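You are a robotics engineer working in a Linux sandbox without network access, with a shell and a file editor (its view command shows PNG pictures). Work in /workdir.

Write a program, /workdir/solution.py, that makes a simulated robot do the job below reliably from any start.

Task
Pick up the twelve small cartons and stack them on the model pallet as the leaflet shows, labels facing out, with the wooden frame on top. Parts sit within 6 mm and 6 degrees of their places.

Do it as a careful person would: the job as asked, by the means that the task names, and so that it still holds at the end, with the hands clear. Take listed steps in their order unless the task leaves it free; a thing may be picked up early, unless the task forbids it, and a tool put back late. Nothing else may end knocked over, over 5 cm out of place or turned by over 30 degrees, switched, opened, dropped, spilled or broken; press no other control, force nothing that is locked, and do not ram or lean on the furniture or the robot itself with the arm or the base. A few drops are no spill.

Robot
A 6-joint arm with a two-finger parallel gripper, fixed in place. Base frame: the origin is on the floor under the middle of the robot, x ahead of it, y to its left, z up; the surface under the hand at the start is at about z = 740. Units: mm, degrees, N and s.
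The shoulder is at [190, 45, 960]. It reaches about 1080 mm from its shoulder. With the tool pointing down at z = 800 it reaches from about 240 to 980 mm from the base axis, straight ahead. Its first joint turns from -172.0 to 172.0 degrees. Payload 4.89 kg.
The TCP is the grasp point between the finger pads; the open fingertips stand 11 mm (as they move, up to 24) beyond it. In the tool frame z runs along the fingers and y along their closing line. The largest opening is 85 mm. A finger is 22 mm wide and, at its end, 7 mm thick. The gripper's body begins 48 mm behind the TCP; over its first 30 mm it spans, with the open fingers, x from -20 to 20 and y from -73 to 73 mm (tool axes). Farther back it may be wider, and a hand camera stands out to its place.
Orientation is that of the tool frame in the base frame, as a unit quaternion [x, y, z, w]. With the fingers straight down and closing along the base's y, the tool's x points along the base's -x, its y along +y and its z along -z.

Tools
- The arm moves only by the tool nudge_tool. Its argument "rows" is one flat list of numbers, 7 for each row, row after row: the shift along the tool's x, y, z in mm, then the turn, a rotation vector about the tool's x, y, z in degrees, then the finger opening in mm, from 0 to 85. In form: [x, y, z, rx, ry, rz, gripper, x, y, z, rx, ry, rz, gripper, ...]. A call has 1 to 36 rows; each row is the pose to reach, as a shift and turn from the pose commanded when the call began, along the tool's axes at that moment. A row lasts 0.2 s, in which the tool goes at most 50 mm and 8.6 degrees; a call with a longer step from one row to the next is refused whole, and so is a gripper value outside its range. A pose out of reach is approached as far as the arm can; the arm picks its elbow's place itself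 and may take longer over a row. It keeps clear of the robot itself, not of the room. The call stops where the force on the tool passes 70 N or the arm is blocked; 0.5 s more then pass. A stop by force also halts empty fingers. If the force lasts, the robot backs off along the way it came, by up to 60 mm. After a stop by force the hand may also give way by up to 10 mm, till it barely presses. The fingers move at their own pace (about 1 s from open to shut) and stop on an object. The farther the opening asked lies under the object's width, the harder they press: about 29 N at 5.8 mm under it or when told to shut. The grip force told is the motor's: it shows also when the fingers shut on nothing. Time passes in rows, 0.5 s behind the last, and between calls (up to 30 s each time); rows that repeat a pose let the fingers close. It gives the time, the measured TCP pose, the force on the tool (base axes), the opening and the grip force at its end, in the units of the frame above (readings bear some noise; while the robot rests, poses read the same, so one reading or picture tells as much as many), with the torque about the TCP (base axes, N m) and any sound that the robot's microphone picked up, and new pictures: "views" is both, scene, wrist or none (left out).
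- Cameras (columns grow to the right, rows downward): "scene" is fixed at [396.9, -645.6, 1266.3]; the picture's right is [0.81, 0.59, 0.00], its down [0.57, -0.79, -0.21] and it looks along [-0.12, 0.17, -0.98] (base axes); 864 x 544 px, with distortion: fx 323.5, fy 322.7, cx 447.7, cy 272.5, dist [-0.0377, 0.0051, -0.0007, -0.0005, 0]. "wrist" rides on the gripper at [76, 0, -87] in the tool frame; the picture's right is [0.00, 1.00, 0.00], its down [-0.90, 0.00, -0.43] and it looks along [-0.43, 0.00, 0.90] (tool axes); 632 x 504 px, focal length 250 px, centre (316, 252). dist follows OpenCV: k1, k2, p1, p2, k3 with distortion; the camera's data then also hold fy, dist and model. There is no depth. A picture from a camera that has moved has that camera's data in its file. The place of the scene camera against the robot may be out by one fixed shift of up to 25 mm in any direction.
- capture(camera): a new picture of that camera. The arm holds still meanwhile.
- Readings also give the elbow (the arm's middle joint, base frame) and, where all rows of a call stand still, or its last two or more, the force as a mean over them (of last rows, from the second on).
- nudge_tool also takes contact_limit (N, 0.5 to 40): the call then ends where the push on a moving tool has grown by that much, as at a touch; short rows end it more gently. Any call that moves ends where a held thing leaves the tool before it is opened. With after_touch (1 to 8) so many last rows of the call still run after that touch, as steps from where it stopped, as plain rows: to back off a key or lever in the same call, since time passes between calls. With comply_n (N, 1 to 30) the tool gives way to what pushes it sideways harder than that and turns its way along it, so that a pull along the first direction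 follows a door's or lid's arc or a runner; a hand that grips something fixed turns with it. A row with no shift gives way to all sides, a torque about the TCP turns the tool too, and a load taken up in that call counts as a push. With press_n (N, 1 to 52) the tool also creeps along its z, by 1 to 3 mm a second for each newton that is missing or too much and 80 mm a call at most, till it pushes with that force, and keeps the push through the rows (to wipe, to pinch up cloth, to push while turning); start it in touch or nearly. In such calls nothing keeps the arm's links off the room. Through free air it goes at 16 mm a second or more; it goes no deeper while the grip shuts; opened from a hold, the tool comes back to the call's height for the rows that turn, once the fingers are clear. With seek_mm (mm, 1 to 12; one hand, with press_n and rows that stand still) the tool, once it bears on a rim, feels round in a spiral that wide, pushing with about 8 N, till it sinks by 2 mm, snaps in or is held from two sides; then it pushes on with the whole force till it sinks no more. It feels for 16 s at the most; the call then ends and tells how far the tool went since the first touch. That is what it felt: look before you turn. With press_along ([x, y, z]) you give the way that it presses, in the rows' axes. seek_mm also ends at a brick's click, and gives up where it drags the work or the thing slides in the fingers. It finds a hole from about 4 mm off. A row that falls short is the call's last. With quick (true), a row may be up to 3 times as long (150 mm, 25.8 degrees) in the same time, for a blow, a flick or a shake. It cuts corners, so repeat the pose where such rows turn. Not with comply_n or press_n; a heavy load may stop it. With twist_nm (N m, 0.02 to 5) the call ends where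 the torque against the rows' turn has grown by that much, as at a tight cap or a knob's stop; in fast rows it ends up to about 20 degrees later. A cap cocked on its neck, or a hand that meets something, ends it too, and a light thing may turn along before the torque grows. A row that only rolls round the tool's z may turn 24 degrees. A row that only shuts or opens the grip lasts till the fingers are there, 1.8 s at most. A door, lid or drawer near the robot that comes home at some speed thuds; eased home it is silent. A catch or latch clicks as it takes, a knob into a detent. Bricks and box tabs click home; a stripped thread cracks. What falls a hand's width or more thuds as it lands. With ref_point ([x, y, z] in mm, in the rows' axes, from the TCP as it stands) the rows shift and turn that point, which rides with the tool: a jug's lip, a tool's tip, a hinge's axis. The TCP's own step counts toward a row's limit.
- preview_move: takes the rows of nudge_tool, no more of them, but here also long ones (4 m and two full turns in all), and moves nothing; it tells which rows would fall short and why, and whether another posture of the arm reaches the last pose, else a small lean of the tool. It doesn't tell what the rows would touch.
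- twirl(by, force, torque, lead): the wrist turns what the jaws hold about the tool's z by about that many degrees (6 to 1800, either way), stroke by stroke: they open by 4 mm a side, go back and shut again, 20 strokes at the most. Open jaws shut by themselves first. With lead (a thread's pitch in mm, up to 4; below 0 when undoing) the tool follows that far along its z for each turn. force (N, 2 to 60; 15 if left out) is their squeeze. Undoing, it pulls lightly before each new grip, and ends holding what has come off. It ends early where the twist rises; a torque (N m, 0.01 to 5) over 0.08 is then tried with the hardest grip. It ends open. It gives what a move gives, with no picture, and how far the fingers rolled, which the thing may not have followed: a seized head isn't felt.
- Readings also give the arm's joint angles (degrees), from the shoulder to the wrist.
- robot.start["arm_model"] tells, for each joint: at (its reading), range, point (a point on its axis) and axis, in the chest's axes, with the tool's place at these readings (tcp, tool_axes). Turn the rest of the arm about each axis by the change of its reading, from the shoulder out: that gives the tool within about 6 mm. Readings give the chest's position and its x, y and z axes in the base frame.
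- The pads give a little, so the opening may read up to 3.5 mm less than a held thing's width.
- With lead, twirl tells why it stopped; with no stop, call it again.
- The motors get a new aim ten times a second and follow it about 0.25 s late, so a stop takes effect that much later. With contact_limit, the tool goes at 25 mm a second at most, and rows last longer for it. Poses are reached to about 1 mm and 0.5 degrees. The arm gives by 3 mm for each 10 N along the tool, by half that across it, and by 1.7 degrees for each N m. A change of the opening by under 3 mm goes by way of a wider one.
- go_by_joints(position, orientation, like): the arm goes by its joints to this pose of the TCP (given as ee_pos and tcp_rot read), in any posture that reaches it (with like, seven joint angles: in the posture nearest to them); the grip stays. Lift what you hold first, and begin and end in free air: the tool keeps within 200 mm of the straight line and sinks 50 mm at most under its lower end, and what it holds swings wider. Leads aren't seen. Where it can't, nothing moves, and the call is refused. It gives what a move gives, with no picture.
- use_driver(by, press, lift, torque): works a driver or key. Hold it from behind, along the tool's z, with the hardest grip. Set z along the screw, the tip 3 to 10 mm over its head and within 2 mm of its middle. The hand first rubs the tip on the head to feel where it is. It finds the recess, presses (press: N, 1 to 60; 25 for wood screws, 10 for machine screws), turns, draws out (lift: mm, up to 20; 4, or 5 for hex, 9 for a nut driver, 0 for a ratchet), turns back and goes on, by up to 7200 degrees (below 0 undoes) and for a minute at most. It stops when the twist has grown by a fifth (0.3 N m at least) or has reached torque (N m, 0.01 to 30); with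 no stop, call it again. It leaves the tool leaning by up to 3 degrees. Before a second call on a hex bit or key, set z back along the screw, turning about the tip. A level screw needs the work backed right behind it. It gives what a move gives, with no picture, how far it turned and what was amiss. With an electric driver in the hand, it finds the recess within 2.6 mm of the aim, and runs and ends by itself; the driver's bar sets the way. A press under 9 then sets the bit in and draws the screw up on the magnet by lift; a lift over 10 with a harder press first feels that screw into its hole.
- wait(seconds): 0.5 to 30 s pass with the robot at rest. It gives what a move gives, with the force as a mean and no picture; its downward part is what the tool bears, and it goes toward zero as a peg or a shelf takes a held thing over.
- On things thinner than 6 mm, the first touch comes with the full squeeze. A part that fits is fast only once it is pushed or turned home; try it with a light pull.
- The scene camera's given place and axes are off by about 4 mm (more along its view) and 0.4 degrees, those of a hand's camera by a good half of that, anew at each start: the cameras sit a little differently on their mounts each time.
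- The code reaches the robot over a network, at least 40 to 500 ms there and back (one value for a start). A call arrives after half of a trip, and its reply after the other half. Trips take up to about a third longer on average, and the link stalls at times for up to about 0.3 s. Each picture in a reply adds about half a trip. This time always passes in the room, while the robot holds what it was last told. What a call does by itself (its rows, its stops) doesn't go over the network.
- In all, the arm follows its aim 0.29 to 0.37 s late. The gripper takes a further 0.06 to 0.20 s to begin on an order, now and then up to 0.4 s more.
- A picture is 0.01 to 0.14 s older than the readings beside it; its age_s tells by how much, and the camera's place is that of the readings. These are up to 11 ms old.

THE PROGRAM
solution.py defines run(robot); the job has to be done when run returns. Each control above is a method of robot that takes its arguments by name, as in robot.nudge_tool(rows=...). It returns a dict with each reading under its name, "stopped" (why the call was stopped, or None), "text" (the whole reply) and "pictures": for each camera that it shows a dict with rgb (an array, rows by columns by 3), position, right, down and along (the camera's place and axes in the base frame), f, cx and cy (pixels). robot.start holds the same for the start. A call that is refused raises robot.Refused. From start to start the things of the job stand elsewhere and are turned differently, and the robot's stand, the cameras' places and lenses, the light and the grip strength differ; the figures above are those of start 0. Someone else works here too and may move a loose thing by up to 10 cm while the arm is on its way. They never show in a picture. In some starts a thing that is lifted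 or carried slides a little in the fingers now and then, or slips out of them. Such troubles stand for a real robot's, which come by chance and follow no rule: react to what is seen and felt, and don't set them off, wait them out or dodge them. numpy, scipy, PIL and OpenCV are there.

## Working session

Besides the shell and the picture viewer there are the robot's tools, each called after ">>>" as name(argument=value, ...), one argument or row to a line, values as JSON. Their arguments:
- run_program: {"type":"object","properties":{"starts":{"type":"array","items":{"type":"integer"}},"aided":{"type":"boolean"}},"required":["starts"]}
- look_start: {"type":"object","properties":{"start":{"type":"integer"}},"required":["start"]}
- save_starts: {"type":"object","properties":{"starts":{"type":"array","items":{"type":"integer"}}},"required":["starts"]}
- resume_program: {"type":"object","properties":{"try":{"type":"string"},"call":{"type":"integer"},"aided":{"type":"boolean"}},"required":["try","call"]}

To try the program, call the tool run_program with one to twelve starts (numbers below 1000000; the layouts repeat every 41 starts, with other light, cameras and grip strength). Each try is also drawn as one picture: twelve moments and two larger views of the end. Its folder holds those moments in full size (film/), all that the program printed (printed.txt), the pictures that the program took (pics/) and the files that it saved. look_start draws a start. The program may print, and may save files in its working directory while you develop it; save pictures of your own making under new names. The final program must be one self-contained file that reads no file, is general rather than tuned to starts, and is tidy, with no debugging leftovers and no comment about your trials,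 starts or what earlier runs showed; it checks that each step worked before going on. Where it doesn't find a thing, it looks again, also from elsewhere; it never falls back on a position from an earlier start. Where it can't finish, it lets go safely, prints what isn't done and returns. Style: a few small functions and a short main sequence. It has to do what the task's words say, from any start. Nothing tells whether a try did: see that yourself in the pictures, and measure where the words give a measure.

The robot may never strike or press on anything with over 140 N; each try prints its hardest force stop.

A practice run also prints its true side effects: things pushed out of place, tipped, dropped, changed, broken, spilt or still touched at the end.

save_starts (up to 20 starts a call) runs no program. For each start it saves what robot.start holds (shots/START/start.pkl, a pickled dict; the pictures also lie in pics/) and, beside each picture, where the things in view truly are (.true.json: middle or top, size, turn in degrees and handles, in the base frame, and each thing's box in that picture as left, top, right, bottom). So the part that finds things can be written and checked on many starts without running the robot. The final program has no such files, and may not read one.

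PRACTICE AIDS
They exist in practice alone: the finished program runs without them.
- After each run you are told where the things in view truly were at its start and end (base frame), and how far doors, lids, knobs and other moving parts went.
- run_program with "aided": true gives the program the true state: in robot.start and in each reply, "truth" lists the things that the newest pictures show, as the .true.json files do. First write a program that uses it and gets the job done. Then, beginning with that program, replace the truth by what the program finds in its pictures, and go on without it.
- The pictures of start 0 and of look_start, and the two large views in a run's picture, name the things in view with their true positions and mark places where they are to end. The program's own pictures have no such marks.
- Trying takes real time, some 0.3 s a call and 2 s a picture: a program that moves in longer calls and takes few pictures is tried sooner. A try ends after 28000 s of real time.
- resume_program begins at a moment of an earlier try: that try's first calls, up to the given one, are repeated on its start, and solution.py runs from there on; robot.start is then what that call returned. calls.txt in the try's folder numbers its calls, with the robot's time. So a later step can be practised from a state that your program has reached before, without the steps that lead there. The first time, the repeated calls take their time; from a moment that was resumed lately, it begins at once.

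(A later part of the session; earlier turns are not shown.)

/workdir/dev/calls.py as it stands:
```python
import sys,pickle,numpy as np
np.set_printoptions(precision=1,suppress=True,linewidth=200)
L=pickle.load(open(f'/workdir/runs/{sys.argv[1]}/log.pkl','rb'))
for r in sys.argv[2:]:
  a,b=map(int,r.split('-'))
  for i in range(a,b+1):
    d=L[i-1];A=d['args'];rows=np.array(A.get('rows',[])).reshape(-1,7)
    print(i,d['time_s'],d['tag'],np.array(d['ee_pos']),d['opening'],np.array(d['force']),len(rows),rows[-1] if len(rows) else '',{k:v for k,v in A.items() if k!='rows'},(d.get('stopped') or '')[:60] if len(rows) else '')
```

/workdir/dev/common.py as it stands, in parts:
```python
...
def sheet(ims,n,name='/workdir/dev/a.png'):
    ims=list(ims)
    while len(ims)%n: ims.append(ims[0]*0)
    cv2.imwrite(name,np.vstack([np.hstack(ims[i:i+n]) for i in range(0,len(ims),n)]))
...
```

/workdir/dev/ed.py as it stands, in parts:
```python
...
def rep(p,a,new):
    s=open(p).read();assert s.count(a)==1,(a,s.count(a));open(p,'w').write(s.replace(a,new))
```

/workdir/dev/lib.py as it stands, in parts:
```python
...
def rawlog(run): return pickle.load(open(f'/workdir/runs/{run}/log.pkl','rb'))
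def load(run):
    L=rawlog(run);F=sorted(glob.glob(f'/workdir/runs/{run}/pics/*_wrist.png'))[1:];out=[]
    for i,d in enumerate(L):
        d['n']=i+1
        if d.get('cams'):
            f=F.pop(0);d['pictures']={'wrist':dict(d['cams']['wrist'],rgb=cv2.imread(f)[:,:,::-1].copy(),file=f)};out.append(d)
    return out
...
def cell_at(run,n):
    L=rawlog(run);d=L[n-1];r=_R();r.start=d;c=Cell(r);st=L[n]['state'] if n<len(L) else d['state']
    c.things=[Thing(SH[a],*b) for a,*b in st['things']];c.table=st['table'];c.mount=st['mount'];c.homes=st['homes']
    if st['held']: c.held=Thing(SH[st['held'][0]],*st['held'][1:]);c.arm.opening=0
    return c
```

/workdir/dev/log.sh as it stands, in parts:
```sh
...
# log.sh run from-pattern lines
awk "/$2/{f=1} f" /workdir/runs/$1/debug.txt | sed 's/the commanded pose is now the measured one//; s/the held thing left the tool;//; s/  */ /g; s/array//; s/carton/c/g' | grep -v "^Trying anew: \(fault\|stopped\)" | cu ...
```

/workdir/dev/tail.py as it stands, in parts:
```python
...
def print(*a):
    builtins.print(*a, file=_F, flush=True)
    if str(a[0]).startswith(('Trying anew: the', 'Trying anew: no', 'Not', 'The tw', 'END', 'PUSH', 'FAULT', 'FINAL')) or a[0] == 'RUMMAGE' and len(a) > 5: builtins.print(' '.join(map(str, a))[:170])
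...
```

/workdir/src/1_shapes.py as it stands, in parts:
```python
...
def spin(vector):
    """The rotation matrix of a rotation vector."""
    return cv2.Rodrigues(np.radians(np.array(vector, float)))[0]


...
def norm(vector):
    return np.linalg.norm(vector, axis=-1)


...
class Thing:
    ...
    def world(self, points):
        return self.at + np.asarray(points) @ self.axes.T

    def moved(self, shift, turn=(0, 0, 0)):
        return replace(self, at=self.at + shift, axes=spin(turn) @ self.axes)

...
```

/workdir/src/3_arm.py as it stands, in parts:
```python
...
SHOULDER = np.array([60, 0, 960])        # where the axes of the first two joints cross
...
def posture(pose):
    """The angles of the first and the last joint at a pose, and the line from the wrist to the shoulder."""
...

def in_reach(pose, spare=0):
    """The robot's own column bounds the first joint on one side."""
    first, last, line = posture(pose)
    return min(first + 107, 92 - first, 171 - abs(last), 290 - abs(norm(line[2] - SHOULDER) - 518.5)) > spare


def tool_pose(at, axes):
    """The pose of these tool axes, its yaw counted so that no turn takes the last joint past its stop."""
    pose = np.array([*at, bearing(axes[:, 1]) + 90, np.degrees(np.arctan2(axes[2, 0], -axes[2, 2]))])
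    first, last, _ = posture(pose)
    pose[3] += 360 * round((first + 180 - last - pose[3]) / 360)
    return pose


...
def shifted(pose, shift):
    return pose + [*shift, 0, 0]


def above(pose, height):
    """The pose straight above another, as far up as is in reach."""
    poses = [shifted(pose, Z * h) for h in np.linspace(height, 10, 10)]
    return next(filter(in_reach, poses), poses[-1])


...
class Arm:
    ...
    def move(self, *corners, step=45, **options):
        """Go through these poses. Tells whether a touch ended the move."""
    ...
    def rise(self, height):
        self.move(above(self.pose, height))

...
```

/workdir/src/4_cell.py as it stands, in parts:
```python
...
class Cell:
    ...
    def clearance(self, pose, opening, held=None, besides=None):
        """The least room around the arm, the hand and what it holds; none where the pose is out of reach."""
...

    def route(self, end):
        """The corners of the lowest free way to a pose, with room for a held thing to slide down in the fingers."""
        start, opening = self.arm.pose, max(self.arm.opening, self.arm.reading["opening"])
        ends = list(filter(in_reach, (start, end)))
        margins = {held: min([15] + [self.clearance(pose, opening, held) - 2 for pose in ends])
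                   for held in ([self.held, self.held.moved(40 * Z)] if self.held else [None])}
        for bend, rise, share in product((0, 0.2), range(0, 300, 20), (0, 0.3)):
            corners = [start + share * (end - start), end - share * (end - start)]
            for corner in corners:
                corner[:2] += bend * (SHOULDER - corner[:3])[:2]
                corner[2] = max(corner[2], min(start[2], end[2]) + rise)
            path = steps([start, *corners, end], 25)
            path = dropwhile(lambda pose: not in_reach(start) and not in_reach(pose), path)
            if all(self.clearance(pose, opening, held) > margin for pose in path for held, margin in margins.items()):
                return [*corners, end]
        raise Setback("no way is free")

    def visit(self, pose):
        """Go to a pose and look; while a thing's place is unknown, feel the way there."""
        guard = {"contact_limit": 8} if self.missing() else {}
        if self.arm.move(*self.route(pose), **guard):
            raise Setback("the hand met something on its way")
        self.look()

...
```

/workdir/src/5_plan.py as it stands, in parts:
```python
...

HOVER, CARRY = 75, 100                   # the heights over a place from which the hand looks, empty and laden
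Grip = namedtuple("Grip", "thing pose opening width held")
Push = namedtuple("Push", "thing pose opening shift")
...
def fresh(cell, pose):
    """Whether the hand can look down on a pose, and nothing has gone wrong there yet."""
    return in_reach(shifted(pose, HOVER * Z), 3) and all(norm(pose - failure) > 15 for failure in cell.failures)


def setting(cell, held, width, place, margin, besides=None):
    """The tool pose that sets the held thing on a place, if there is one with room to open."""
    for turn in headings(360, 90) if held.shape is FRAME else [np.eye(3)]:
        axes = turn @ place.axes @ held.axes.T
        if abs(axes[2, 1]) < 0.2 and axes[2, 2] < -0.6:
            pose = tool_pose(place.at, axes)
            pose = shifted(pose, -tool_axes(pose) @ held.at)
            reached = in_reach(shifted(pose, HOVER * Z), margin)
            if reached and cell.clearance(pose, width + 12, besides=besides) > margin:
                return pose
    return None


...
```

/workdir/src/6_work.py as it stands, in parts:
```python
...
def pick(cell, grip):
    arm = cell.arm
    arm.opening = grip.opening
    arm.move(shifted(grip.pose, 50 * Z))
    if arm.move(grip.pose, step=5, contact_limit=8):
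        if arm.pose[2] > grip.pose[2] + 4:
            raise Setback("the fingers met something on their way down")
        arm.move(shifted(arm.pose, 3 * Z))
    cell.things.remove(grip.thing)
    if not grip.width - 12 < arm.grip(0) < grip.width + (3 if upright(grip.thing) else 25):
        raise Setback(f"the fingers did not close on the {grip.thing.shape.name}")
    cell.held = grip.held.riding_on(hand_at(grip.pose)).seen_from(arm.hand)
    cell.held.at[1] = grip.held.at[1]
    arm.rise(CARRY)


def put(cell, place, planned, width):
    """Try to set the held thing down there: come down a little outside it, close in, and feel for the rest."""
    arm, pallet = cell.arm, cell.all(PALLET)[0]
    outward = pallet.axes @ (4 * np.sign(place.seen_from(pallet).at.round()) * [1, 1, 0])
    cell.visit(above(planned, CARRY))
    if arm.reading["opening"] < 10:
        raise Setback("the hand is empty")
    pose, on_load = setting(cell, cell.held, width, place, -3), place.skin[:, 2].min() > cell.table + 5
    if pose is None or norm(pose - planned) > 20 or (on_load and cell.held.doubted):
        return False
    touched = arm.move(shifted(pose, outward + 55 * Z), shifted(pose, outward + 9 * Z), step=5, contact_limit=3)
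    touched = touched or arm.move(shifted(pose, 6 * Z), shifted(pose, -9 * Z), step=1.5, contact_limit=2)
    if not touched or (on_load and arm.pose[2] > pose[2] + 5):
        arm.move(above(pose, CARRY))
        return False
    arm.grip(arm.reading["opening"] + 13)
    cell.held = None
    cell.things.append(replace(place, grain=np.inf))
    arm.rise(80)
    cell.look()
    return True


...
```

```bash
cd /workdir; sed -n 36,100p runs/018_start38/debug.txt | sed 's/the commanded pose is now the measured one//; s/  */ /g; s/carton/c/g' | cut -c1-190
```

```text
 held 96 [-0.5 0.9 0.3] 0.6 err [-1.1 0.8 -2.8] 0.1 tilt 0/1 
 put 101 True seen off [-0.4 -0.7 0. ] 1.0 grain 0.9 place err [-0.4 0.4 -2.6] 1.0 tilt 0/0
PICK 103 259.4 c [ 461. -480. 789. 250.4 0. ] 74 [ 0. 0. 13.] err [-1. -0. -2.] 0.1 tilt 19/19
 held 109 [-2.7 0.9 4.6] 4.1 err [ 1.2 0.7 -7.5] -1.8 tilt 7/4 
 put 114 True seen off [-1.3 0.6 0. ] 0.1 grain 0.9 place err [ 0.1 0.2 -2.6] -0.0 tilt 0/0
PICK 117 293.9 c [ 501.7 -555.5 780.5 -40.2 45. ] 61 [ 0. 0. 23.] err [-0.9 1. -0.8] 0.8 tilt 90/91
 held 124 [ 3.1 -0. 1. ] 1.2 err [-0.5 -1.2 -0.9] 139.6 tilt 90/90 
 put 129 True seen off [-1.2 0.5 0. ] 1.2 grain 1.1 place err [-0.1 0.1 -2.6] -180.0 tilt 90/90
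PICK 131 329.7 c [ 496.6 -285.7 771.4 226.8 0. ] 68 [20. 0. 13.] err [-0.1 -0.3 -2.6] -0.2 tilt 0/0
 held 137 [ 0.1 -0.8 3.2] 4.9 err [-0.4 -0.8 -3.8] 0.3 tilt 4/5 
 put 142 True seen off [-0.7 0.4 0. ] 0.1 grain 0.8 place err [-0.6 -0.1 -2.6] -0.0 tilt 0/0
PICK 144 361.4 c [ 461.5 -571.5 796.6 -0.9 45. ] 68 [ 0. -0. 13.] err [-0.3 0.4 -2.6] 179.1 tilt 90/90
 held 150 [ 4. -2.7 -1.8] 1.2 err [-0.8 3. -0.9] -0.2 tilt 0/1 
 put 155 True seen off [ 0.1 -3.2 0. ] 0.3 grain 1.0 place err [-1.2 2.4 -2.6] 0.0 tilt 0/0
PICK 157 391.1 c [ 630. -594.5 771.4 45.3 0. ] 68 [-20. 0. 13.] err [-1.1 -0.7 -2.6] 0.3 tilt 0/0
 held 163 [-0.3 -1.2 0.7] 1.2 err [-1.6 0.4 -3.8] 0.0 tilt 0/1 
 put 168 True seen off [1.9 1.2 0. ] 0.0 grain 0.9 place err [-3.1 -0.3 -2.6] -0.0 tilt 0/0
PICK 170 416.9 c [ 350.7 -451.9 771.4 -12.2 0. ] 68 [ 0. 0. 13.] err [-0.3 1.1 -2.6] -0.2 tilt 0/0
 held 177 [1.3 0.4 0.3] 0.9 err [-0.6 -0.1 -2.4] -0.2 tilt 0/1 
 put 182 True seen off [-0.2 0. 0. ] 0.1 grain 0.9 place err [-0.9 -0.1 -2.6] -0.0 tilt 0/0
PICK 184 449.7 c [ 740.9 -250.9 771.4 222.2 0. ] 68 [ 0. 0. 13.] err [-1.1 0.1 -2.6] 0.2 tilt 0/0
 held 190 [-0. -0.8 0.6] 1.0 err [-1. -0.3 -3.1] 0.1 tilt 1/1 
 put 195 True seen off [-1.2 0.1 0. ] 0.1 grain 0.9 place err [-0. 0.4 -2.6] -0.0 tilt 0/0
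PICK 197 478.6 c [ 597.8 -161.8 771.4 214. 0. ] 68 [ 0. 0. 13.] err [-1.2 0.2 -2.6] -0.0 tilt 0/0
 held 203 [-0.3 0.5 0.9] 0.9 err [-0.8 0.4 -3.1] -0.1 tilt 0/1 
 put 208 True seen off [-1.4 -0.1 0. ] 0.2 grain 0.8 place err [ 0.4 0.3 -2.6] -0.0 tilt 0/0
PICK 210 507.1 c [ 864.5 -273.7 771.4 113.8 0. ] 68 [-20. -0. 13.] err [-1.5 0. -2.6] -0.2 tilt 0/0
 # 215 519.1 put/put/visit [692.8, -377.3, 952.6] 0.1 [-0.3, -1.2, 0.8] ['heard: thud', 'stopped in row 9: the held thing left the tool; ']
Trying anew: stopped in row 9: the held thing left the tool; 
 look 220 NEW c[ 847.6 -304. 758.4] err [-0.4 -0. -2.6] 0.3 tilt 0/0 
PICK 227 544.1 c [ 837.7 -286.2 771.4 116. 0. ] 68 [-20. -0. 13.] err [-1.5 -0.2 -2.6] -0.0 tilt 0/0
 held 233 [-1.2 -0.5 0.6] 1.2 err [-0.3 -0.5 -2.8] -0.0 tilt 0/1 
 put 238 True seen off [-0.4 0.9 0. ] 0.2 grain 0.9 place err [-0.4 -1.3 -2.6] -0.0 tilt 0/0
PICK 240 570.8 c [ 320.1 -678.9 771.4 136.2 0. ] 68 [ 0. 0. 13.] err [-0.9 0.1 -2.6] 0.2 tilt 0/0
 held 246 [ 0.2 -0.7 0.6] 1.1 err [-1.2 0.1 -3.5] 0.1 tilt 0/1 
 put 251 True seen off [0. 0.4 0. ] 0.6 grain 0.9 place err [-0.6 -0.1 -2.6] 1.0 tilt 0/0
PICK 253 597.7 c [ 175.1 -578.7 771.4 89.6 0. ] 68 [ 0. 0. 13.] err [-0.9 0.3 -2.6] 0.6 tilt 0/0
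 held 259 [-1.9 -1.2 0.8] 1.0 err [-2.1 0.3 -3. ] 0.2 tilt 0/1 
 put 264 True seen off [0.2 1. 0. ] 0.2 grain 0.8 place err [-1.4 -0.6 -2.6] -0.0 tilt 0/0
PICK 266 628.7 c [ 361.5 -851.5 771.4 195.3 0. ] 68 [ 0. 0. 13.] err [-0.5 0.5 -2.6] 0.3 tilt 0/0
 # 271 640.2 put/put/visit [360.9, -850.0, 930.7] 49.0 [0.2, 0.2, -1.6] ['out of reach, approached as far as the arm can: row 2 (row 2: joint 3 at its end (1 is at the shoulder); short by 20
Trying anew: the arm fell short
 look 277 NEW c[ 359.9 -848.8 758.4] err [-1.1 0.2 -2.6] -0.6 tilt 0/0 
PICK 284 672.7 c [ 360.1 -848.6 771.4 195.6 0. ] 68 [ 0. 0. 13.] err [-0.9 0.4 -2.6] -0.4 tilt 0/0
 held 290 [-0.4 -0.8 0.2] 0.8 err [-0.5 -0.1 -2.8] 0.4 tilt 1/1 
 put 295 True seen off [-0. 0.1 0. ] 0.0 grain 0.9 place err [-0.9 0.2 -2.6] -0.0 tilt 0/0
PICK 297 701.3 c [ 253.2 -795.2 771.4 110.2 0. ] 68 [20. -0. 13.] err [-0.7 0.6 -2.6] 0.2 tilt 0/0
 held 303 [-0.4 0.7 0.4] 1.5 err [-0.2 0.5 -3.8] 0.7 tilt 0/2 
 put 308 True seen off [-0.2 0.1 0. ] 0.5 grain 0.8 place err [-0.1 -0.3 -2.6] -0.0 tilt 0/0
PICK 310 732.1 frame [855. -68.5 765.4 256.2 0. ] 42 [ 0. 64. 20.] err [-1.2 0.8 -2.6] 0.2 tilt 0/0
 held 316 [ 0.6 0.6 -0.6] 2.0 err [-0.9 -0.6 -2.2] 0.0 tilt 0/2 
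 put 321 True seen off [-1.1 0.5 0. ] 0.2 grain 1.0 place err [ 0.3 -0.4 -2.6] -0.0 tilt 0/0
The twelve cs and the frame are stacked.
END 322 757.2 real 1185 cpu 140
```

```bash
cd /workdir; python dev/calls.py 018_start38 266-277 286-290; sed -n 18,36p runs/018_start38/debug.txt | sed 's/the commanded pose is now the measured one//; s/  */ /g; s/carton/c/g' | cut -c1-190; cd dev; python - <<'E'
from lib import *
L=rawlog('018_start38')
print(L[270]['text'][:900])
for n in (270,271):
    d=L[n-1];p=tool_pose(np.array(d['ee_pos']),Rotation.from_quat(d['tcp_rot']).as_matrix());f,l,line=posture(p);print(p,f,l,norm(line[2]-SHOULDER),d['joint angles'])
c=cell_at('018_start38',270)
d=L[269];h=c.arm.hand;rows=np.array(L[270]['args']['rows']).reshape(-1,7)
for r in rows:
    p=tool_pose(h.world(r[:3]),h.axes@spin(r[3:6]));print(p,norm(posture(p)[2][2]-SHOULDER),in_reach(p))
E
```

```text
266 628.7 approach/visit [ 361.7 -848.7  848.1] 68.5 [-0.4 -0.3 -0.1] 0  {'camera': 'wrist'} 
267 630.6 pick [ 360.4 -853.2  821.6] 68.5 [1.1 0.2 0. ] 2 [ 0.8 -2.6 26.7 -0.2 -0.1 -0.2 68. ] {} 
268 633.9 pick [ 361.3 -850.8  771.1] 68.5 [0.  0.5 0.4] 12 [-1.3  1.3 50.2  0.1  0.2 -0.3 68. ] {'contact_limit': 8} 
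269 636.2 pick/grip [ 361.9 -850.   771.7] 49.0 [0.6 0.6 0. ] 1 [0. 0. 0. 0. 0. 0. 0.] {} 
270 637.9 pick/rise [ 362.4 -851.9  870.9] 49.0 [ 0.1 -1.  -2.1] 4 [   0.3   -0.4 -100.    -0.2   -0.    -0.     0. ] {} 
271 640.2 put/put/visit [ 360.9 -850.   930.7] 49.0 [ 0.2  0.2 -1.6] 17 [-369.8  356.5 -109.2    0.3   -0.2   60.3    0. ] {} 
272 641.3 let_go/grip [ 361.2 -850.   930.8] 49.0 [ 0.9 -0.2 -1.9] 1 [0. 0. 0. 0. 0. 0. 0.] {} 
273 648.1 let_go [ 360.8 -848.9  790.8] 49.0 [ 0.2  0.2 -0.5] 36 [ -1.    2.  173.3  -0.7   0.   -0.    0. ] {'contact_limit': 3} stopped in row 31: the force on the tool changed by as much 
274 649.6 let_go/grip [ 360.6 -849.   790.9] 61.0 [-0.4  0.1  0. ] 1 [ 0.  0.  0.  0.  0.  0. 61.] {} 
275 651.0 let_go/rise [ 361.  -849.6  866.8] 61.0 [0.9 0.2 0.4] 3 [  0.1   0.2 -75.    0.1   0.    0.   61. ] {} 
276 654.9 search [ 330.5 -762.6 1020.2] 85.3 [-0.3  0.   1.2] 15 [   6.8   92.  -153.4    0.    -0.2   85.9   85. ] {} 
277 654.9 search [ 330.5 -762.6 1020.2] 85.3 [-0.3  0.   1.2] 0  {'camera': 'wrist'} 
286 677.6 pick [ 360.  -848.7  771. ] 68.4 [-0.4  0.1  0. ] 11 [-0.4  0.3 49.   0.1  0.1 -0.1 68. ] {'contact_limit': 8} 
287 679.9 pick/grip [ 360.1 -848.7  771.3] 49.1 [-0.8  0.   2.3] 1 [0. 0. 0. 0. 0. 0. 0.] {} 
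288 681.6 pick/rise [ 361.4 -849.7  870.4] 49.1 [-0.4 -0.1 -1.3] 4 [   0.6   -0.3 -100.    -0.2    0.    -0.     0. ] {} 
289 686.2 put/put/visit [ 620.7 -409.2  985.3] 49.1 [-0.5 -0.1 -1.6] 15 [-369.1  353.5 -115.4   -0.6    0.1   60.6    0. ] {} 
290 686.2 put/put/visit [ 620.7 -409.2  985.3] 49.1 [-0.5 -0.1 -1.6] 0  {'camera': 'wrist'} 
 put 49 True seen off [0.5 0.6 0. ] 0.1 grain 0.9 place err [-1.4 0.4 -2.6] -0.0 tilt 0/0
PICK 51 122.6 c [ 618.8 -610. 771.4 18.6 0. ] 68 [ 0. 0. 13.] err [-0.2 1. -2.6] -0.4 tilt 0/0
 held 57 [ 1. -0.6 0.2] 0.9 err [-0.6 0.5 -2.5] 0.3 tilt 0/1 
 put 62 True seen off [ 0.1 -0.4 0. ] 0.0 grain 0.9 place err [-0.9 0.2 -2.6] -0.0 tilt 0/0
PICK 64 151.3 c [ 617.8 -259.7 771.4 223.8 0. ] 68 [-20. 0. 13.] err [-0.8 0.1 -2.6] -0.2 tilt 0/0
 held 71 [0. 0. 0.] 0.0 err [-9.6 -8. 46.1] -2.9 tilt 56/1 DOUBT
 put 71 False
 held 73 [0. 0. 0.] 0.0 err [-4. -4.2 42.4] -1.2 tilt 46/1 DOUBT
 put 73 False
 held 75 [0. 0. 0.] 0.0 err [-4.6 -3.5 41.8] -2.0 tilt 46/0 DOUBT
 put 75 False
 held 77 [0. 0. 0.] 0.0 err [-4.3 -3.1 41.5] -2.0 tilt 46/0 DOUBT
 look 81 LOST ?[ 623.3 -410.2 785.4] 
 put 81 True seen off [0. 0. 0.] 0.0 grain inf place err [-16.9 -18.7 -2.6] -2.0 tilt 0/0
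 look 83 LOST c[ 466.1 -318.7 758.4] ?[ 512.2 -445. 785.4] NEW c[ 482.8 -299.8 758.4] err [-0.2 0.2 -2.6] -0.1 tilt 0/0 
RUMMAGE 88 3 30s c [ 461. -479. 776.] [-0.3 0.2 0.9] err [-0.8 0.7 -2. ] 0.2 tilt 19/19
RUMMAGE 88 3 31s c [ 515. -565. 764.] [ 0. -1. -0.] err [-0. 1.8 -0.8] 0.2 tilt 90/91
PICK 90 235.0 c [ 554.2 -362.5 798.4 220.2 0. ] 68 [ 0. 0. 13.] err [-0.8 0.5 -2.6] 0.2 tilt 0/0
 held 96 [-0.5 0.9 0.3] 0.6 err [-1.1 0.8 -2.8] 0.1 tilt 0/1 
time_s: 640.2
ee_pos: [360.9, -850.0, 930.7]
tcp_rot: [-0.134, 0.991, -0.006, -0.002]
force: [0.2, 0.2, -1.6]
ft_torque: [0.01, -0.01, -0.02]
opening: 49.0
grasp_force: 34.3
joint angles: [-79.0, 74.0, 0.0, 2.0, 76.6, 90.2, -94.4]
elbow: [143.9, -400.0, 1076.1]
out of reach, approached as far as the arm can: row 2 (row 2: joint 3 at its end (1 is at the shoulder); short by 20.0 mm and 0.0 degrees)
joints allow a turn about the tool's z of: [270.0, -80.0]
chest position: [0.1, 0.0, 960.1]
chest axes: [[1.0, 0.0, 0.0], [0.0, 1.0, 0.0], [0.0, 0.0, 1.0]]
[ 362.4  -851.9   870.9   195.51    0.05] -78.96722232869934 -94.48186400231353 808.5948731734285 [-78.9, 72.2, 0.0, 14.4, 86.1, 90.1, -94.4]
[ 360.9  -850.    930.7   195.4     0.32] -78.96604913279859 -94.36924010885421 819.8335417616366 [-79.0, 74.0, 0.0, 2.0, 76.6, 90.2, -94.4]
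[ 362.4  -851.9   910.9   195.51    0.05] 817.1028682672821 False
[ 362.4  -851.9   950.9   195.51    0.05] 827.4590779844558 False
[ 362.4  -851.9   990.9   195.51    0.05] 839.5951132225294 False
[ 384.17 -815.1   990.9   190.49    0.06] 814.0627349458525 False
[ 405.95 -778.31  990.9   185.47    0.07] 789.8622680770228 True
[ 427.72 -741.51  990.9   180.44    0.07] 767.1023652526231 True
[ 449.5  -704.71  990.9   175.42    0.08] 745.8957865653911 True
[ 471.27 -667.92  990.9   170.4     0.09] 726.3579224985514 True
[ 493.05 -631.12  990.9   165.37    0.1 ] 708.604871833503 True
[ 514.82 -594.33  990.9   160.35    0.11] 692.7510771364066 True
[ 536.6  -557.53  990.9   155.33    0.11] 678.9065639476967 True
[ 558.37 -520.73  990.9   150.3     0.12] 667.1738812612327 True
[ 580.15 -483.94  990.9   145.28    0.13] 657.6448936641821 True
[ 601.92 -447.14  990.9   140.26    0.14] 650.3976204937967 True
[ 623.7  -410.34  990.9   135.23    0.14] 645.4933448214512 True
[ 623.7  -410.34  982.7   135.23    0.14] 642.0684104596994 True
[ 623.7  -410.34  982.7   135.23    0.14] 642.0684104596994 True
```

```bash
cd /workdir; python dev/calls.py 018_start38 65-83; cd dev; python - <<'E'
from lib import *
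L={d['n']:d for d in load('018_start38')}
print(sorted(L)[:30])
sheet([L[n]['pictures']['wrist']['rgb'][:,:,::-1] for n in (64,71,73,77,81,83)],3)
for n in (64,71,73,81,83):
    print(n,[(t['centre'],t['yaw'],t['tilt']) for t in L[n]['truth'] if t['name']=='small carton' and (t['centre'][2]>762 or t['tilt'])])
E
```

```text
65 153.1 pick [ 616.8 -259.4  821. ] 68.3 [-1.  -0.3 -0.1] 2 [ 3.1  2.2 25.1 -0.1 -0.   0.1 68. ] {} 
66 156.2 pick [ 618.3 -260.   771.8] 68.3 [ 0.5  0.9 -0.3] 11 [-0.6 -0.9 49.6 -0.1 -0.1 -0.  68. ] {'contact_limit': 8} 
67 158.5 pick/grip [ 618.5 -260.2  772. ] 49.2 [0.4 0.3 0.3] 1 [0. 0. 0. 0. 0. 0. 0.] {} 
68 160.8 pick/rise [ 618.9 -260.9  872.6] 49.2 [ 0.  -0.5 -0.6] 4 [   0.1    0.3 -100.     0.1    0.     0.     0. ] {} 
69 166.3 put/put/visit [ 601.4 -442.   912.2] 49.2 [0.5 1.  1.4] 22 [ 138.  -119.1  -40.2   -0.1   -0.2  156.6    0. ] {} 
70 168.2 put/put/visit [ 602.2 -467.8  910.6] 49.2 [ 3.6  5.9 21.7] 5 [-24.9   8.8  13.1   0.3  -0.3  22.2   0. ] {} 
71 168.2 put/put/visit [ 602.2 -467.8  910.6] 49.2 [ 3.6  5.9 21.7] 0  {'camera': 'wrist'} 
72 170.8 put/put/visit [ 596.2 -469.4  886.9] 49.8 [-0.8 -0.5 -1.4] 4 [-2.  -1.4 11.6  1.   0.1  0.1  0. ] {} 
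73 170.8 put/put/visit [ 596.2 -469.4  886.9] 49.8 [-0.8 -0.5 -1.4] 0  {'camera': 'wrist'} 
74 173.6 put/put/visit [ 600.4 -467.5  898.4] 49.8 [ 0.2  0.1 -1. ] 4 [  3.4   1.6 -12.1  -1.1   0.1  -0.1   0. ] {} 
75 173.6 put/put/visit [ 600.4 -467.5  898.4] 49.8 [ 0.2  0.1 -1. ] 0  {'camera': 'wrist'} 
76 177.4 put/put/visit [ 480.7 -302.1  871.1] 49.8 [ 0.7 -0.2 -1.4] 8 [  29.7 -200.1   26.8   -0.1    0.    -0.     0. ] {} 
77 177.4 put/put/visit [ 480.7 -302.1  871.1] 49.8 [ 0.7 -0.2 -1.4] 0  {'camera': 'wrist'} 
78 180.8 put/put [ 480.4 -303.4  845.9] 49.8 [0.1 0.1 0.9] 20 [ 1.6 -2.4 90.1 -0.1  0.  -0.   0. ] {'contact_limit': 3} stopped in row 8: the force on the tool changed by as much a
79 182.4 put/put/grip [ 480.4 -303.4  845.9] 63.3 [-0.7 -0.2  0. ] 1 [ 0.   0.   0.   0.   0.   0.  62.8] {} 
80 183.9 put/put/rise [ 481.9 -304.6  927.7] 63.3 [-0.8  0.7  1.1] 3 [  0.2   0.8 -80.    0.6   0.    0.   62.8] {} 
81 183.9 put/put [ 481.9 -304.6  927.7] 63.3 [-0.8  0.7  1.1] 0  {'camera': 'wrist'} 
82 188.9 search [ 619.9 -407.9  986. ] 85.3 [ 0.2  0.  -0.5] 17 [ 25.3 172.4 -60.3  -0.1  -0.2 -99.   85. ] {} 
83 188.9 search [ 619.9 -407.9  986. ] 85.3 [ 0.2  0.  -0.5] 0  {'camera': 'wrist'} 
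[3, 5, 7, 9, 11, 13, 15, 17, 19, 21, 23, 25, 31, 36, 38, 44, 49, 51, 57, 62, 64, 71, 73, 75, 77, 81, 83, 85, 88, 90]
64 [([513.0, -445.0, 788.0], -45.0, 0), ([624.0, -410.0, 788.0], 135.0, 0), ([552.0, -373.0, 788.0], -135.0, 0)]
71 [([475.0, -472.0, 782.0], -93.0, 25), ([558.0, -511.0, 789.0], 143.0, 3), ([552.0, -373.0, 788.0], -135.0, 0), ([598.0, -474.0, 851.0], 48.0, 56)]
73 [([462.0, -480.0, 778.0], -107.0, 19), ([515.0, -567.0, 765.0], 139.0, 90), ([552.0, -373.0, 788.0], -135.0, 0), ([586.0, -479.0, 831.0], 46.0, 46)]
81 [([462.0, -480.0, 778.0], -107.0, 19), ([515.0, -567.0, 765.0], 139.0, 90), ([555.0, -363.0, 788.0], -140.0, 0)]
83 [([462.0, -480.0, 778.0], -107.0, 19), ([515.0, -567.0, 765.0], 139.0, 90), ([555.0, -363.0, 788.0], -140.0, 0)]
```

View /workdir/dev/a.png

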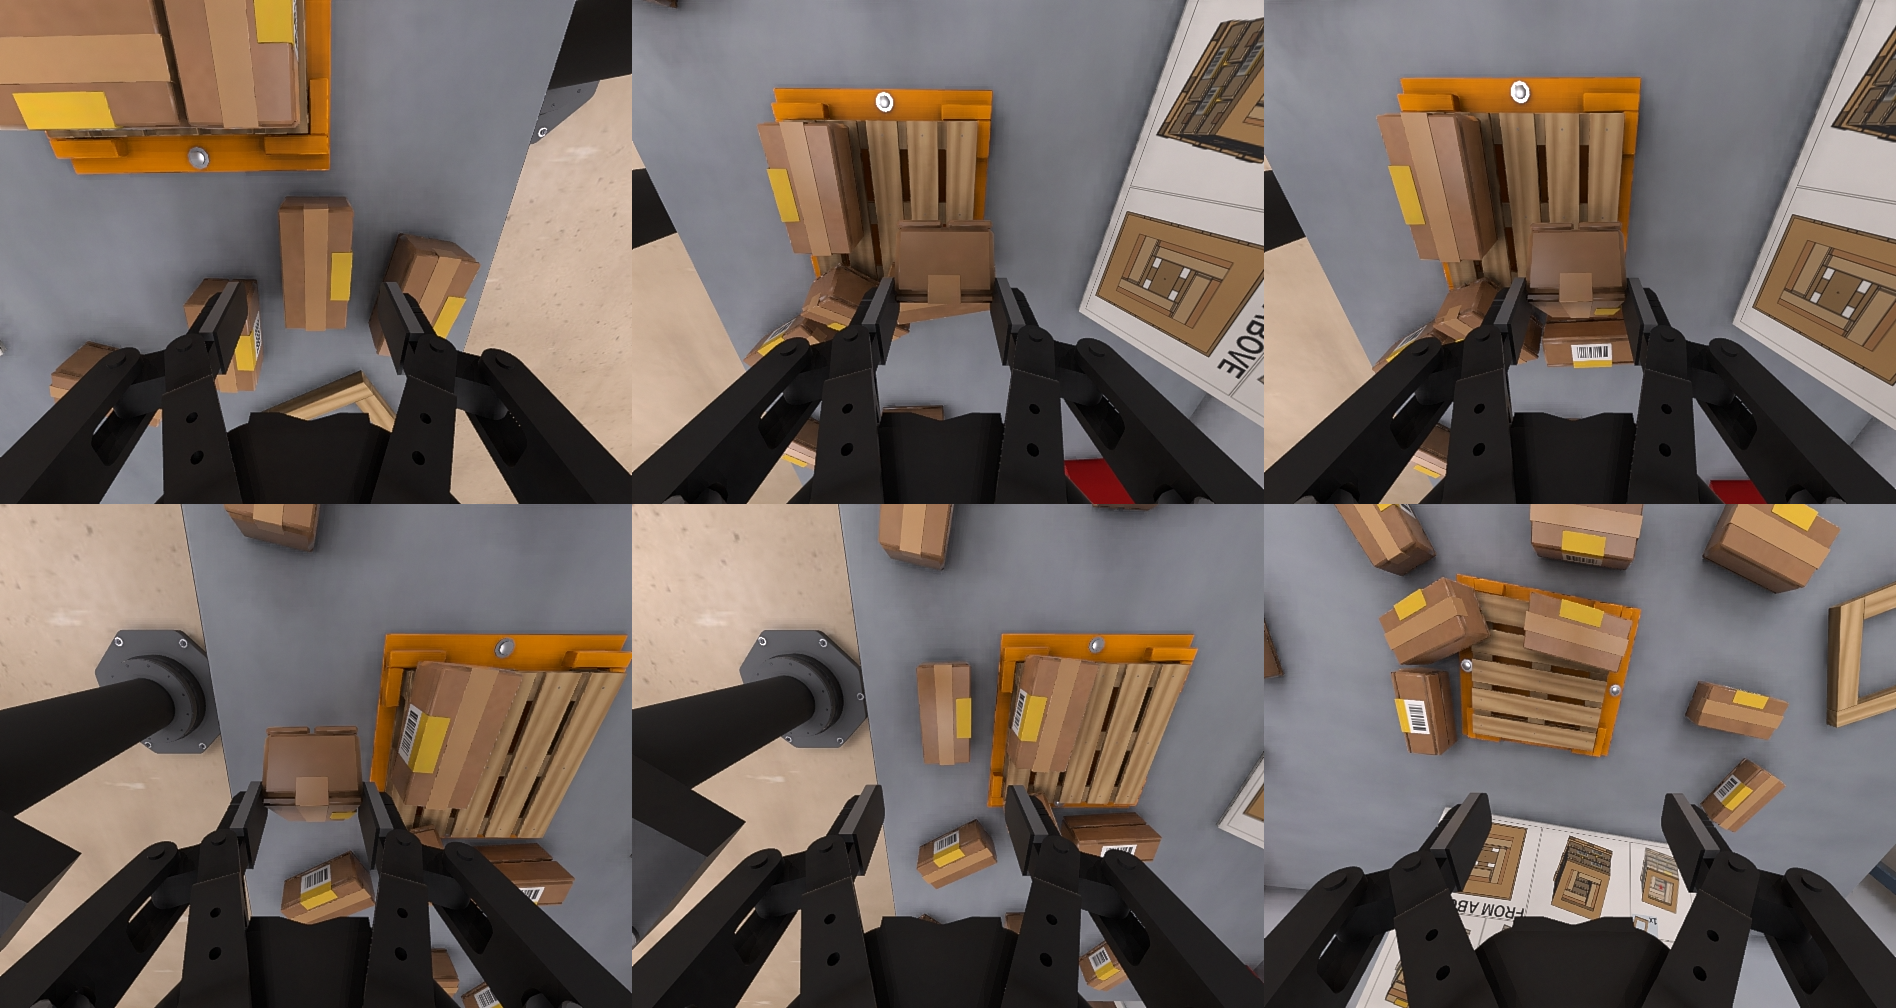

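```bash
cd /workdir/dev; cat > hang.py <<'E'
from lib import *
from collections import Counter
n=0;R=[];C=Counter();S=Counter()
for f in sorted(sum([glob.glob(f'/workdir/runs/{r}*/log.pkl') for r in sys.argv[1:]],[])):
    L=pickle.load(open(f,'rb'));first=False
    for i,d in enumerate(L):
        st=d['state']
        if d['tag'].endswith('pick/rise') and st['held']:
            first=True;off=abs(round(st['held'][1][0],-1));flat=st['held'][2][2,2]<-.95 and st['held'][0]=='carton'
            if flat: C[off]+=1
        if first and 'left the tool' in (d.get('stopped') or '') and 'rows' in d['args']:
            first=False
            if flat and abs(d['args']['rows'][-1])<45: S[off]+=1
        if first and d.get('cams') and st['held'] and flat:
            first=False;n+=1
            T=[t for t in d['truth'] if t['name']=='small carton'];p=np.array(d['ee_pos'])
            t=min(T,key=lambda t:norm(t['centre']-p));a=np.radians(t['tilt'])
            R.append((p[2]-t['centre'][2]+50*np.sin(a)+21*np.cos(a)-34,t['tilt'],off,f.split('/')[-2],i+1))
print(n,'grips',C,'slip-outs',S)
R.sort(reverse=True)
for r in R[:16]: print('sag %.0f tilt %d off %d %s %d'%r)
E
python hang.py 012 013 014 015 016 017 018
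```

```text
630 grips Counter({np.float64(0.0): 483, np.float64(20.0): 217, np.float64(30.0): 29, np.float64(10.0): 17}) slip-outs Counter({np.float64(0.0): 41, np.float64(20.0): 12, np.float64(30.0): 2, np.float64(10.0): 1})
sag 79 tilt 56 off 20 018_start38 71
sag 72 tilt 68 off 20 014_start11 159
sag 27 tilt 2 off 0 018_start106 32
sag 25 tilt 2 off 0 014_start12 263
sag 17 tilt 1 off 0 016_start20 247
sag 17 tilt 1 off 0 017_start25 158
sag 16 tilt 18 off 0 015_start12 75
sag 14 tilt 1 off 0 017_start30 147
sag 14 tilt 13 off 30 015_start12 162
sag 10 tilt 8 off 30 016_start22 298
sag 9 tilt 0 off 0 018_start39 27
sag 8 tilt 0 off 30 016_start15 84
sag 7 tilt 1 off 0 018_start106 49
sag 6 tilt 2 off 0 018_start103 125
sag 6 tilt 0 off 0 013_start28 38
sag 6 tilt 2 off 0 017_start27 119
```

```bash
cd /workdir; PYTHONPATH=dev python - <<'E'
from ed import *
p='src/3_arm.py'
rep(p,'''def in_reach(pose, spare=0):
    """The robot's own column bounds the first joint on one side."""
    first, last, line = posture(pose)
    return min(first + 107, 92 - first, 171 - abs(last), 290 - abs(norm(line[2] - SHOULDER) - 518.5)) > spare
''','''def leeway(pose):
    """What a pose leaves of the arm's reach; the robot's own column bounds the first joint on one side."""
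    first, last, line = posture(pose)
    return min(first + 107, 92 - first, 171 - abs(last), 290 - abs(norm(line[2] - SHOULDER) - 518.5))


def in_reach(pose):
    return leeway(pose) > 0
''')
p='src/4_cell.py'
rep(p,'''    def route(self, end):
        """The corners of the lowest free way to a pose, with room for a held thing to slide down in the fingers."""
''','''    def sag(self):
        """How far the held thing may sink in the fingers; off its middle, it may also swing down."""
        return 80 if self.held.doubted or abs(self.held.at[0]) > 8 else 40

    def route(self, end):
        """The corners of the lowest free way to a pose, with room for a held thing to sag."""
''')
rep(p,'self.held.moved(40 * Z)','self.held.moved(self.sag() * Z)')
rep(p,'dropwhile(lambda pose: not in_reach(start) and not in_reach(pose), path)','dropwhile(lambda pose: leeway(start) - 3 < leeway(pose) <= 0, path)')
p='src/5_plan.py'
rep(p,'''HOVER, CARRY = 75, 100                   # the heights over a place from which the hand looks, empty and laden
''','''HOVER, CARRY = 75, 60                    # how high over a place the empty hand stays, and a thing that has sagged
''')
rep(p,'in_reach(shifted(pose, HOVER * Z), 3) and','leeway(shifted(pose, HOVER * Z)) > 3 and')
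rep(p,'''            reached = in_reach(shifted(pose, HOVER * Z), margin)
            if reached and cell.clearance(pose, width + 12, besides=besides) > margin:
''','''            if min(leeway(shifted(pose, HOVER * Z)), cell.clearance(pose, width + 12, besides=besides)) > margin:
''')
p='src/6_work.py'
rep(p,'arm.rise(CARRY)','arm.rise(CARRY + cell.sag())')
rep(p,'cell.visit(above(planned, CARRY))','cell.visit(above(planned, CARRY + cell.sag()))')
rep(p,'arm.move(above(pose, CARRY))','arm.move(above(pose, CARRY + cell.sag()))')
E
grep -n "in_reach\|CARRY" src/*; awk 'length>120{print FILENAME": "FNR": "length}' src/*; dev/build.sh; cd dev; cat > t16.py <<'E'
from lib import *
# routes for all logged laden visits
bad=0;n=0;H=[]
for f in sorted(glob.glob('/workdir/runs/01[678]*/log.pkl')):
    r=f.split('/')[-2];L=rawlog(r)
    for i,d in enumerate(L[:-3]):
        if d['tag'].endswith('pick/rise') and d['state']['held'] and not d.get('stopped') and L[i+2].get('cams'):
            c=cell_at(r,i+1)
            if not c.held: continue
            e=L[i+2];end=tool_pose(np.array(e['ee_pos']),Rotation.from_quat(e['tcp_rot']).as_matrix())
            if c.sag()>40:
                end=above(shifted(end,-100*Z),140);c.arm.reading=dict(c.arm.reading,ee_pos=above(shifted(c.arm.pose,-100*Z),140)[:3])
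            elif leeway(c.arm.pose)>15: continue
            n+=1
            try: R=c.route(end);H.append(max(p[2] for p in R)-end[2])
            except Setback as s: bad+=1;print(r,i+1,s,leeway(c.arm.pose),c.arm.pose,end)
print(n,bad,np.percentile(H,[50,90,100]))
c=cell_at('018_start38',270);print(c.route(np.array([623.7,-410.34,982.7,135.23,0.14])))
E
time python t16.py
```

```text
src/3_arm.py:36:def in_reach(pose):
src/3_arm.py:59:    return next(filter(in_reach, poses), poses[-1])
src/4_cell.py:145:        if not in_reach(pose):
src/4_cell.py:159:        ends = list(filter(in_reach, (start, end)))
src/5_plan.py:4:HOVER, CARRY = 75, 60                    # how high over a place the empty hand stays, and a thing that has sagged
src/6_work.py:25:    arm.rise(CARRY + cell.sag())
src/6_work.py:32:    cell.visit(above(planned, CARRY + cell.sag()))
src/6_work.py:41:        arm.move(above(pose, CARRY + cell.sag()))
1210 solution.py
114 0 [ 6.33 13.68 60.  ]
[array([ 440.79, -719.43,  990.9 ,  177.43,    0.08]), array([ 545.31, -542.81,  990.9 ,  153.32,    0.11]), array([ 623.7 , -410.34,  982.7 ,  135.23,    0.14])]
real	1m12.899s
user	1m5.585s
sys	0m1.199s
```

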